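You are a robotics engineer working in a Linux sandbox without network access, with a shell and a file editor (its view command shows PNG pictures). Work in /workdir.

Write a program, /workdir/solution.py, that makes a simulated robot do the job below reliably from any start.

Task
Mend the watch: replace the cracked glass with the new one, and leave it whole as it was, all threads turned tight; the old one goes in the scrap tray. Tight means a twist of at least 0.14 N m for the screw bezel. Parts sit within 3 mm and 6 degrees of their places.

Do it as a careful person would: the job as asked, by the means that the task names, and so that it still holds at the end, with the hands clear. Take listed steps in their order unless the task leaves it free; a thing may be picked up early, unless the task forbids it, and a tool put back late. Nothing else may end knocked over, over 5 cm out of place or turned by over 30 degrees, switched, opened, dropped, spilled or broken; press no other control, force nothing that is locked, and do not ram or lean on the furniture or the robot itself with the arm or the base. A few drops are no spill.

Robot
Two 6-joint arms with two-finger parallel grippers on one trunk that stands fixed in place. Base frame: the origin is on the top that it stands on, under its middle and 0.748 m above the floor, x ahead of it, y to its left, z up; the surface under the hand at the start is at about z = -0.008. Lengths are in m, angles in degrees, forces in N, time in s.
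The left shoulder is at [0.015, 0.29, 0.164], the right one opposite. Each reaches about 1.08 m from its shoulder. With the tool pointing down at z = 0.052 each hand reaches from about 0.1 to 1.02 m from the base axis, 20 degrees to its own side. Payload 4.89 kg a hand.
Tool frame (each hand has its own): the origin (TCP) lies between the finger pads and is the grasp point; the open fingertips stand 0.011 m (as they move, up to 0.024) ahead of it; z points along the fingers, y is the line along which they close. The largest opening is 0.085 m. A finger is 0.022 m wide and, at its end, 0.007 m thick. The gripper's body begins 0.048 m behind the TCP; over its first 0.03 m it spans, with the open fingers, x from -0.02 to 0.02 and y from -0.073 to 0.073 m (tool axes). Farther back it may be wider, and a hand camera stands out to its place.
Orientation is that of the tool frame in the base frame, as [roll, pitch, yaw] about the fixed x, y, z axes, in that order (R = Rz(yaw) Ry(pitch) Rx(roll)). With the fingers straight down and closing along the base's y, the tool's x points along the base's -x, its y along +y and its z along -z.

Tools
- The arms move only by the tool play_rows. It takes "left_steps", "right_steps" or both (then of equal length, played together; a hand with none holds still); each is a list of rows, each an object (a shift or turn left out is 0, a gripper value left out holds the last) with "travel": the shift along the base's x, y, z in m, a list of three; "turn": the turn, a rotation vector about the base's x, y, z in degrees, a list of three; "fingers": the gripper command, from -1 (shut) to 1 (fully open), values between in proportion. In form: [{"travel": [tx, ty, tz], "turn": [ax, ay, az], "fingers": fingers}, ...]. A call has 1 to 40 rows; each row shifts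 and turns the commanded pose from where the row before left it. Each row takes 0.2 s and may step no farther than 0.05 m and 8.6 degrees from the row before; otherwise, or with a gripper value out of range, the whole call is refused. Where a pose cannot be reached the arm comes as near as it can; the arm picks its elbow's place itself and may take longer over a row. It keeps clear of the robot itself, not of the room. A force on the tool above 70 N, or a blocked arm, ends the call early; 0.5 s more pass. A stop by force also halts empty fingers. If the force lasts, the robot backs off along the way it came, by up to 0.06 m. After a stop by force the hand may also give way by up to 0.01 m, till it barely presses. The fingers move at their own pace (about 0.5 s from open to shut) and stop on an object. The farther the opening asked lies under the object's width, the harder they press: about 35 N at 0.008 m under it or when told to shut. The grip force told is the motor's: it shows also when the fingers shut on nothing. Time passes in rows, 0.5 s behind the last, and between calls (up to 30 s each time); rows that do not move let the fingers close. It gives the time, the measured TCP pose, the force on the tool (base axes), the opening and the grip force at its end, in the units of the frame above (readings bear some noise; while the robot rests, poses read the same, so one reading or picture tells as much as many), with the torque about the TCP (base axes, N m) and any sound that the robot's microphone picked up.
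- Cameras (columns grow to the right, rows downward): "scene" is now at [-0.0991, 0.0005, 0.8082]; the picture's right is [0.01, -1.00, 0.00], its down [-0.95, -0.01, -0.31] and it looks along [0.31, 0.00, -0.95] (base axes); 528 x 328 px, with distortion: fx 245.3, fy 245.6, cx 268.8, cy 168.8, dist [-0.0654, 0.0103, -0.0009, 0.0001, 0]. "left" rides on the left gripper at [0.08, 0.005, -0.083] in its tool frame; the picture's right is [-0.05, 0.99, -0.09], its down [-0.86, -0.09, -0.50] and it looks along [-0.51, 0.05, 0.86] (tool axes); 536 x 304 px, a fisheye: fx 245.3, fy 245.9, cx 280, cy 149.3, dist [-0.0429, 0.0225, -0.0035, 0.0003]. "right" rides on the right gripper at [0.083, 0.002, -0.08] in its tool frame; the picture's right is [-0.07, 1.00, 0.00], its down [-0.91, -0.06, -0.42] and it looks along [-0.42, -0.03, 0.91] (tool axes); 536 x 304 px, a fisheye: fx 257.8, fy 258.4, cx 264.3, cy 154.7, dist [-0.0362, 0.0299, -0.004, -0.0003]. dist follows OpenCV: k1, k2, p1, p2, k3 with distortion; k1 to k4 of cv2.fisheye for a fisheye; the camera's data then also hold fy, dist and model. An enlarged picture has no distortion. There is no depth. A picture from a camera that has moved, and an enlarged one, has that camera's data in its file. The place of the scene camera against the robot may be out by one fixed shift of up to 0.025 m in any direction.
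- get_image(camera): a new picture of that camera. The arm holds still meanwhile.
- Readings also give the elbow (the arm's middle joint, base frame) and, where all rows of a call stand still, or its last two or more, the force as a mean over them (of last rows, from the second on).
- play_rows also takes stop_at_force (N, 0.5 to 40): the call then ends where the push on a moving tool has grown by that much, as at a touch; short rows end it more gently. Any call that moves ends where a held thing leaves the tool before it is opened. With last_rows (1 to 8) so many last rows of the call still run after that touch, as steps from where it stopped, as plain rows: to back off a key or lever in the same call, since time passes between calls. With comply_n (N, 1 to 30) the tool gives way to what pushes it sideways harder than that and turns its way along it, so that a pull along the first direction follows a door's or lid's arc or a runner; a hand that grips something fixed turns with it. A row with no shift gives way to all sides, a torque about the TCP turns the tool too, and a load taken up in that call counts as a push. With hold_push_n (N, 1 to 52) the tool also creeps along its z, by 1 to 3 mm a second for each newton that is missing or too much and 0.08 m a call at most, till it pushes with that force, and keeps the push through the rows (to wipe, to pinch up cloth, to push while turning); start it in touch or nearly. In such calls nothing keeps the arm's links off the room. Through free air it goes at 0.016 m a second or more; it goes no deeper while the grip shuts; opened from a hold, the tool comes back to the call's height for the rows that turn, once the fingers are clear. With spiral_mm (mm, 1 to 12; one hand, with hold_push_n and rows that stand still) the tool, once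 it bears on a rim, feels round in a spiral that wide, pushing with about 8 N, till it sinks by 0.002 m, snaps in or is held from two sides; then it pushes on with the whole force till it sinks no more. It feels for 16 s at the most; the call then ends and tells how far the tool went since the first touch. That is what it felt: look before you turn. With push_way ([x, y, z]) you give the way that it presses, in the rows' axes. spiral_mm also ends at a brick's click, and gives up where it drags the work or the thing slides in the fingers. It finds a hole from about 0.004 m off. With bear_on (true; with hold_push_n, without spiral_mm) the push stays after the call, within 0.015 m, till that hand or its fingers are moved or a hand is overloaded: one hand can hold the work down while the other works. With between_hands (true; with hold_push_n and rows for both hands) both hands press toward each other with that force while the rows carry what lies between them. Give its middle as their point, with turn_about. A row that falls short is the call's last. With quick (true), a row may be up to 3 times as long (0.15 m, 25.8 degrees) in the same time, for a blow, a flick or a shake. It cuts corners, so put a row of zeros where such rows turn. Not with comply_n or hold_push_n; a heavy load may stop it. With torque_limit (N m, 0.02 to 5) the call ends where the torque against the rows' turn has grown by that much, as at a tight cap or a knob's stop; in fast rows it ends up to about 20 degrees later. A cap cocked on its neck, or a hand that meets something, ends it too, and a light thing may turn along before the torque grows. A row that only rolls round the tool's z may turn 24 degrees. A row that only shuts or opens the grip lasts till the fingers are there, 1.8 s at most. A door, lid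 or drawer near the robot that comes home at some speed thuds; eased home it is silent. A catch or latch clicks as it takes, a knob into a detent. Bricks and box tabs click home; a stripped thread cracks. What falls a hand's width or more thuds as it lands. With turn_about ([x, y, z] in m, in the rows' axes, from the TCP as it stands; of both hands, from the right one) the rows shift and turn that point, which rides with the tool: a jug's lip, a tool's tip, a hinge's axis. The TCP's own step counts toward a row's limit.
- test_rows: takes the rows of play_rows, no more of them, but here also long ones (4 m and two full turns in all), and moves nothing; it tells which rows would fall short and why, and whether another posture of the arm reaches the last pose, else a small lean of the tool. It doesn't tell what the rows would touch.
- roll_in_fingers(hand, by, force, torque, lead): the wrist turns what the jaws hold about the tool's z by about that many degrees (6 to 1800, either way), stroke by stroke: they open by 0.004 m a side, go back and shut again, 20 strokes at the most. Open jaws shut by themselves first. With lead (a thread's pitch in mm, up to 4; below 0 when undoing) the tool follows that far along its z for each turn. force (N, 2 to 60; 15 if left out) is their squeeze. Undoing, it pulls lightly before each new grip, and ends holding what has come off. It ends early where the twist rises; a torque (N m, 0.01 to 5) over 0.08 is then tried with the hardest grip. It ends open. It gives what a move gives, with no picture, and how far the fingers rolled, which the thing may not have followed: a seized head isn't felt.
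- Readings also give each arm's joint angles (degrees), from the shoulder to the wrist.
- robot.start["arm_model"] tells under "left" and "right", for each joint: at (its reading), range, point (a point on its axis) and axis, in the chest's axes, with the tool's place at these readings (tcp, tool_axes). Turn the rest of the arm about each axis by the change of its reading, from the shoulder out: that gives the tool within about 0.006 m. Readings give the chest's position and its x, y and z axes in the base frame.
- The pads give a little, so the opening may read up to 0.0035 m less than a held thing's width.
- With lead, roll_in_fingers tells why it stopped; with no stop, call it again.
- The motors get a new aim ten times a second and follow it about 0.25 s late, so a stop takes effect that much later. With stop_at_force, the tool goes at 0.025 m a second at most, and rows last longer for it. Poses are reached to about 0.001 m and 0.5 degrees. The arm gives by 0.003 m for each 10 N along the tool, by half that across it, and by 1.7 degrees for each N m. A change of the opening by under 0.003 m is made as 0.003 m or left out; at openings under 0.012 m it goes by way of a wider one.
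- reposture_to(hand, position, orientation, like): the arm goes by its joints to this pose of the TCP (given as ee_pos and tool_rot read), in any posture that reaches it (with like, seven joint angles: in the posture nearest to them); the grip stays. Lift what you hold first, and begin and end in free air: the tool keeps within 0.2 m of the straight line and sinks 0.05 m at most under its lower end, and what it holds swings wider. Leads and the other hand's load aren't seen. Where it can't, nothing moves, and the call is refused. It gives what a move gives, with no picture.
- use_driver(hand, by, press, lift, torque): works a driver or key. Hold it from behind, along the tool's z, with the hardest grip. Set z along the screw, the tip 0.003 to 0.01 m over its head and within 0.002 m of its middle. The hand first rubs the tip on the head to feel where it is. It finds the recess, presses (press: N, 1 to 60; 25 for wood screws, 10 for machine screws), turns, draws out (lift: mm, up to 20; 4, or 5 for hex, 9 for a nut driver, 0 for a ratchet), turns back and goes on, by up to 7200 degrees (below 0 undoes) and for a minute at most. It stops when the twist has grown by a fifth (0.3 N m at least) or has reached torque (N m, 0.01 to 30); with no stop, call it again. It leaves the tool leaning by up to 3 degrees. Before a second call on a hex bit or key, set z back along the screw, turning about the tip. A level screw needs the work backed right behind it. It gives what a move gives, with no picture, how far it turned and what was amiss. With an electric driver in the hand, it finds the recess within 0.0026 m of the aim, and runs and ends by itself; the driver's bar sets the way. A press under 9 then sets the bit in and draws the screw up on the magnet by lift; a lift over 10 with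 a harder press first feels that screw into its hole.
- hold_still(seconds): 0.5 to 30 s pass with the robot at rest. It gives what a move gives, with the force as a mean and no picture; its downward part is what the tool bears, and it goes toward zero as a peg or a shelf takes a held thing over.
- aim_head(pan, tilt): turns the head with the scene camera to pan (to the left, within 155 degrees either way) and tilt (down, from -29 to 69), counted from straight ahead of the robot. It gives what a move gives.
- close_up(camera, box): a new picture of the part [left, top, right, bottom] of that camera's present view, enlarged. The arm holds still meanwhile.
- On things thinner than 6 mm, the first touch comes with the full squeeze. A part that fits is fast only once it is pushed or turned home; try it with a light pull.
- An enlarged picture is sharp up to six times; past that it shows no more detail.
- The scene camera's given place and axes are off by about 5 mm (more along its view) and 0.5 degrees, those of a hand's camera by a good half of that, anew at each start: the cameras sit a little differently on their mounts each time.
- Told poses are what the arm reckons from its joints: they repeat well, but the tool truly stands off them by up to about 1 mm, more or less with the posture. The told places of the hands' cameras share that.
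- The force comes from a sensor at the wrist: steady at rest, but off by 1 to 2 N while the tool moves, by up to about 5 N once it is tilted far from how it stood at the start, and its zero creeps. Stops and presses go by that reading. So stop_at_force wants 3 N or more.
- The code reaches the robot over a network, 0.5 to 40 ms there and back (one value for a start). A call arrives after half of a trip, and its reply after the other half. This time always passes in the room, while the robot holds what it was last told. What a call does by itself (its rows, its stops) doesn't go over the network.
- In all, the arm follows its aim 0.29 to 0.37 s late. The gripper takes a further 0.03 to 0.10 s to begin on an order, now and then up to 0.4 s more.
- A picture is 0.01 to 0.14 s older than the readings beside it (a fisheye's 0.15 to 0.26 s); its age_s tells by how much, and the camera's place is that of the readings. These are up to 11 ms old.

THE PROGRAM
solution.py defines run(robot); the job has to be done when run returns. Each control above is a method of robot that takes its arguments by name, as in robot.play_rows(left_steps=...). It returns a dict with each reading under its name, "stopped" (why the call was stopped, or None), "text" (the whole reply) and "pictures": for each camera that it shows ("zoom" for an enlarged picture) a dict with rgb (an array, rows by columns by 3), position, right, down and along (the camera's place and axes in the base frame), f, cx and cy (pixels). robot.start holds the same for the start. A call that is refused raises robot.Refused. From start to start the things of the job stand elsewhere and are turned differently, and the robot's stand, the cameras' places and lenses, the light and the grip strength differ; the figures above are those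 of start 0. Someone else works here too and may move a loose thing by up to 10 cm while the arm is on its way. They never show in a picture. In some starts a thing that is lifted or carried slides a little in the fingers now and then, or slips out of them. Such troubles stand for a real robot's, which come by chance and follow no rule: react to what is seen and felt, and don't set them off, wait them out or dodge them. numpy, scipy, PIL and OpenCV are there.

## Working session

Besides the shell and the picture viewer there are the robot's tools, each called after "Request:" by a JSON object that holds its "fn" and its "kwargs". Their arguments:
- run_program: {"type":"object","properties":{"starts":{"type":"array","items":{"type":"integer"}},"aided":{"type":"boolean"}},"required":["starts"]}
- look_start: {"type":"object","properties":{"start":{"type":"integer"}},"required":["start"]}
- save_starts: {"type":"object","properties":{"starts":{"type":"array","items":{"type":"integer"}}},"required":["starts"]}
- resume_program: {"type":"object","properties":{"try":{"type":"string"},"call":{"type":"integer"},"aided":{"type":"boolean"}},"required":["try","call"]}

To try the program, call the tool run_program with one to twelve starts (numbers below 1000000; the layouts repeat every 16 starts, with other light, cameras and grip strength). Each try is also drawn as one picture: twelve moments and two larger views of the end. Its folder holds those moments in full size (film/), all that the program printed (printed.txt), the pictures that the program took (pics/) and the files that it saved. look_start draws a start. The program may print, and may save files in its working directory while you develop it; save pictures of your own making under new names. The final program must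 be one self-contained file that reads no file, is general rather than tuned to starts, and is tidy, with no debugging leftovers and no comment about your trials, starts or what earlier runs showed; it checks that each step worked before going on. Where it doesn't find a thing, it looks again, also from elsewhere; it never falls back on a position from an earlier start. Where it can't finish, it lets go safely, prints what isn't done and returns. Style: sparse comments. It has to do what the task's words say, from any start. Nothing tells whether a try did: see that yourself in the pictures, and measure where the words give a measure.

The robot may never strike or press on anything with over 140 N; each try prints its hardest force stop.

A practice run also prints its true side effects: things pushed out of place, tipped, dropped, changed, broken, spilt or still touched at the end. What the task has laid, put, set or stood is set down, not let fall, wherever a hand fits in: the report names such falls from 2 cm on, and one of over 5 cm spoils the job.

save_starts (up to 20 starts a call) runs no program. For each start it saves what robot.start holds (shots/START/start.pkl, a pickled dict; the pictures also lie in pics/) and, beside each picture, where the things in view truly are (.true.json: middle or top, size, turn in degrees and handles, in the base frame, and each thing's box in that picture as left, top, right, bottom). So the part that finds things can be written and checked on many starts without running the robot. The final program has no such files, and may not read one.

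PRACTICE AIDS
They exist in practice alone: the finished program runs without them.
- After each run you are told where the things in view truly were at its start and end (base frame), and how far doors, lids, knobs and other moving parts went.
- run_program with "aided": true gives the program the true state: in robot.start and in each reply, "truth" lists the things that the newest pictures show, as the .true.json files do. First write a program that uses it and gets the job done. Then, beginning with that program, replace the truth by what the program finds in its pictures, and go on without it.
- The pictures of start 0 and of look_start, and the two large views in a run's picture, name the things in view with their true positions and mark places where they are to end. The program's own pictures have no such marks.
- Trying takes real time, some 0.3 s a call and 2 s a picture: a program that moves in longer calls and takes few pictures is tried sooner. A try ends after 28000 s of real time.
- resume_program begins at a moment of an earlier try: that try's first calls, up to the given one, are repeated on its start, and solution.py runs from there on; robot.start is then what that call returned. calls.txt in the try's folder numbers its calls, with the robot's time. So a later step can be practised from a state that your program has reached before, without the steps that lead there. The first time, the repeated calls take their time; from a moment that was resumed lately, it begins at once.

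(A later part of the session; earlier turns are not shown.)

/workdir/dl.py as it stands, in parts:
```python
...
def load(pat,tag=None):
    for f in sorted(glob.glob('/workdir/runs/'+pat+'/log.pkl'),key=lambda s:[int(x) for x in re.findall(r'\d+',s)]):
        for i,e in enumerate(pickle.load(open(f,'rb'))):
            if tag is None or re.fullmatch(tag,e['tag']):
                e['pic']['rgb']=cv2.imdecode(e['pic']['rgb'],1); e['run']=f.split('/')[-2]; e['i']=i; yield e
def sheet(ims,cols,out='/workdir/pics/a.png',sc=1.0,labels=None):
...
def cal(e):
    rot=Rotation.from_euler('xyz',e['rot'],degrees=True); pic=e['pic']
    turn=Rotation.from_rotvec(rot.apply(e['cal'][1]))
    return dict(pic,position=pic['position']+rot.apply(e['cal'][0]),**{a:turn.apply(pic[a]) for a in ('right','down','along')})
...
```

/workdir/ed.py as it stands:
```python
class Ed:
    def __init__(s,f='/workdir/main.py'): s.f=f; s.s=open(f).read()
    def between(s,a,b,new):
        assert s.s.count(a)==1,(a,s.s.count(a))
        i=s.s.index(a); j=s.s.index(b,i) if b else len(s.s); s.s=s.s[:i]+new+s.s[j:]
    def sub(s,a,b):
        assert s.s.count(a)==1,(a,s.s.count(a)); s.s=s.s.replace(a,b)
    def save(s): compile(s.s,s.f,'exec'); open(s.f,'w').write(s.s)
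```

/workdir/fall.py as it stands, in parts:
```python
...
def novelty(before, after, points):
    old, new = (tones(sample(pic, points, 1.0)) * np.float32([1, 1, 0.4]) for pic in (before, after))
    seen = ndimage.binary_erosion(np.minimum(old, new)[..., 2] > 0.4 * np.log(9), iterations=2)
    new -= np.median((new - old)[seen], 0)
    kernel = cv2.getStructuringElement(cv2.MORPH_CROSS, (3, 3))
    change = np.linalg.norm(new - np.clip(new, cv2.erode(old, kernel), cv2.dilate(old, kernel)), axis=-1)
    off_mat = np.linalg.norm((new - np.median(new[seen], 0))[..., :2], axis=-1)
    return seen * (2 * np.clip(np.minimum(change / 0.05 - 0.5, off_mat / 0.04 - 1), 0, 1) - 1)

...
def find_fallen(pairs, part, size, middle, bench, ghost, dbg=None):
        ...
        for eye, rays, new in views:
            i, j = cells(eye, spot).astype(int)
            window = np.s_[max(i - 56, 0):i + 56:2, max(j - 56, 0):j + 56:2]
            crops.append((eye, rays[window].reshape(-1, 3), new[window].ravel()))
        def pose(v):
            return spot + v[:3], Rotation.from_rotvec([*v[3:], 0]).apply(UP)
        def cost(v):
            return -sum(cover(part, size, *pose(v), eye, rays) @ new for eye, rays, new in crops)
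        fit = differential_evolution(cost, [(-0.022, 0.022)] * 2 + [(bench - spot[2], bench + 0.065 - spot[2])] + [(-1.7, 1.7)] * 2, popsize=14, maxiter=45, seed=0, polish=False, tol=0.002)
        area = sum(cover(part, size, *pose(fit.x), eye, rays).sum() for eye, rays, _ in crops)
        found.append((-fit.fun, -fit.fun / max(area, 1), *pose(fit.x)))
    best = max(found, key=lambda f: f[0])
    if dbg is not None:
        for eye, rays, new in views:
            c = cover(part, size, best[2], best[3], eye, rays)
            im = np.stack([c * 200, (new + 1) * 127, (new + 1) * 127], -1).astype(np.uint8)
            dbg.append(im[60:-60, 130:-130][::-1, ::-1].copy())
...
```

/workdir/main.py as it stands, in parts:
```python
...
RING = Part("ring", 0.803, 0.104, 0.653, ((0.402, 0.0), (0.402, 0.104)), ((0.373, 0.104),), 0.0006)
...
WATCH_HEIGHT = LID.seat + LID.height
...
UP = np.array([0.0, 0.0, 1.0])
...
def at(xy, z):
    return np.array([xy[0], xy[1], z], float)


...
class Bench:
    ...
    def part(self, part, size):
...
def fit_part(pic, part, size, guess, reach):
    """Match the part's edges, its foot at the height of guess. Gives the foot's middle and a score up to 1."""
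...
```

View /workdir/pics/a.png

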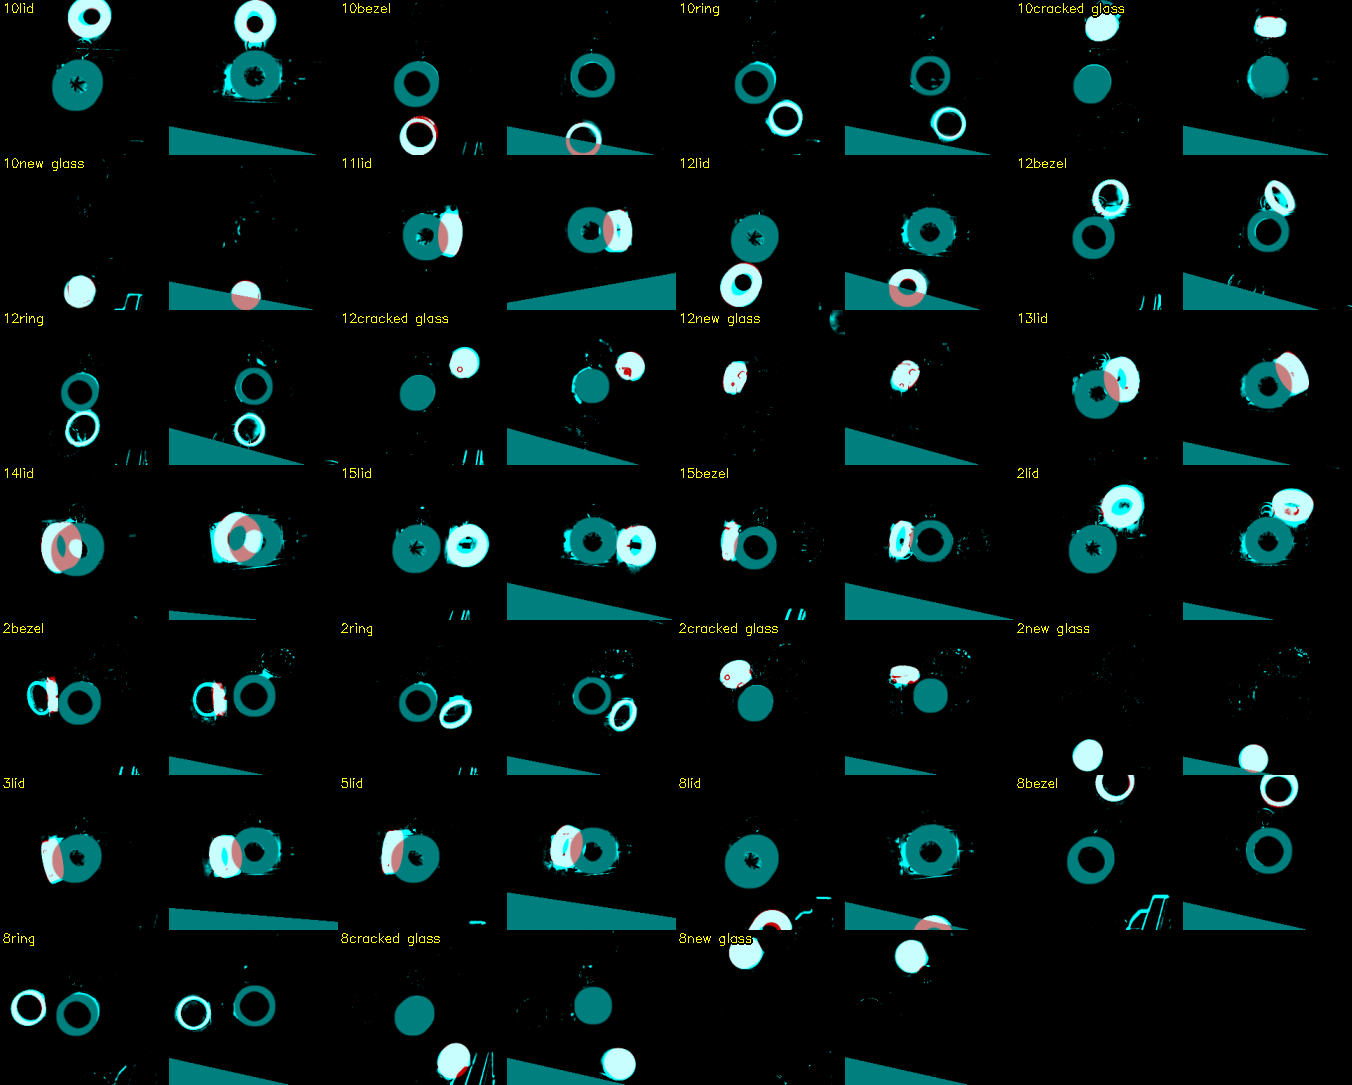

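```bash
cd /workdir && python - <<'E'
from ed import *
e=Ed('/workdir/fall.py')
e.sub('''            return spot + v[:3], Rotation.from_rotvec([*v[3:], 0]).apply(UP)''','''            axis = Rotation.from_rotvec([*v[3:], 0]).apply(UP)
            return at(spot[:2] + v[:2], bench + max(v[2], 0) + size / 2 * (part.width * np.hypot(*axis[:2]) + part.height * abs(axis[2]))), axis''')
e.sub("[(bench - spot[2], bench + 0.065 - spot[2])]","[(-0.01, 0.055)]")
e.sub("off_mat / 0.04 - 1","off_mat / 0.03 - 1")
e.save()
E
OMP_NUM_THREADS=1 OPENBLAS_NUM_THREADS=1 python t11.py | cut -c6-
```

```text
10 lid raw 1542 sc 0.98 err [-1. -1.  2.] tilt 5 / 180 3.1s
10 bezel raw 450 sc 0.51 err [-94.   8. -57.] tilt 0 / 0 2.4s
10 ring raw 341 sc 0.76 err [-68. -31. -36.] tilt 5 / 0 3.1s
10 cracked glass raw 870 sc 0.86 err [ 73.  -4. -24.] tilt 42 / 0 2.7s
10 new glass raw 895 sc 0.80 err [-133.  110.    3.] tilt 7 / 0 2.9s
11 lid raw 1051 sc 0.73 err [ 2. -3. -3.] tilt 52 / 47 3.6s
12 lid raw 631 sc 0.40 err [ 1. -0.  0.] tilt 1 / 180 2.7s
12 bezel raw 760 sc 0.94 err [-0. -1.  1.] tilt 45 / 44 3.3s
12 ring raw 328 sc 0.80 err [ 1. -0.  4.] tilt 22 / 157 2.6s
12 cracked glass raw 820 sc 0.85 err [-1.  1. -1.] tilt 13 / 16 2.6s
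12 new glass raw 845 sc 0.88 err [-1. -1. -0.] tilt 42 / 43 2.8s
13 lid raw 1138 sc 0.70 err [ 4. -1.  2.] tilt 57 / 46 3.1s
14 lid raw 1357 sc 0.56 err [ 1.  2. -3.] tilt 28 / 33 2.2s
15 lid raw 1607 sc 0.96 err [1. 1. 3.] tilt 19 / 155 2.6s
15 bezel raw 727 sc 0.86 err [ 2.  2. -3.] tilt 56 / 46 3.1s
2 lid raw 1561 sc 0.97 err [1. 0. 7.] tilt 40 / 154 2.6s
2 bezel raw 353 sc 0.39 err [ 7. -8. 12.] tilt 81 / 22 3.4s
2 ring raw 464 sc 0.99 err [ 0. -1.  2.] tilt 36 / 34 3.1s
2 cracked glass raw 798 sc 0.86 err [-2. -0. -2.] tilt 54 / 55 1.7s
2 new glass raw 788 sc 0.75 err [ 0. -1.  2.] tilt 6 / 180 1.5s
3 lid raw 1050 sc 0.73 err [ 1.  3. -3.] tilt 48 / 45 3.4s
5 lid raw 992 sc 0.67 err [-0.  3. -2.] tilt 50 / 47 2.3s
8 lid raw 976 sc 0.47 err [1. 1. 1.] tilt 2 / 180 1.8s
8 bezel raw 715 sc 0.92 err [ 81.  16. -57.] tilt 2 / 0 1.6s
8 ring raw 480 sc 0.98 err [ -7.  89. -35.] tilt 5 / 0 1.7s
8 cracked glass raw 699 sc 0.54 err [-82. -43. -32.] tilt 5 / 0 1.7s
8 new glass raw 1166 sc 0.98 err [ 74. 171.   6.] tilt 7 / 0 1.5s
```

```bash
cd /workdir && cat > t12.py <<'E'
from dl import *
from main import *
ims=[]
for e in load('03[15]_*',r'.*leave_ring:zoom'):
    seat=e['top']-(WATCH_HEIGHT-RING.seat)*e['size']; g=at(e['watch'],seat)
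    f,s=fit_part(cal(e),RING,e['size'],g,0.008)
    t=e['truth']['sealing ring']
    print(e['run'],((f-g)*1e3).round(1),round(float(s),2),t['tilt'],round(1e3*(t['centre'][2]-seat),1)); ims.append(e['pic']['rgb'])
sheet(ims,5,sc=0.45)
E
python t12.py
```

```text
035_start0 [-0.5  0.7  0. ] 0.79 0 3.8
035_start5 [-0.2  0.   0. ] 0.86 0 3.6
035_start6 [0.  0.5 0. ] 0.81 0 3.8
035_start8 [-0.5  0.5  0. ] 0.85 0 3.1
035_start9 [-0.5  0.2  0. ] 0.87 0 3.0
035_start10 [0.  0.5 0. ] 0.83 0 3.7
035_start12 [0.2 0.5 0. ] 0.87 0 2.8
035_start13 [-0.2  0.2  0. ] 0.85 0 3.2
035_start15 [-0.2  0.2  0. ] 0.86 0 2.9
```

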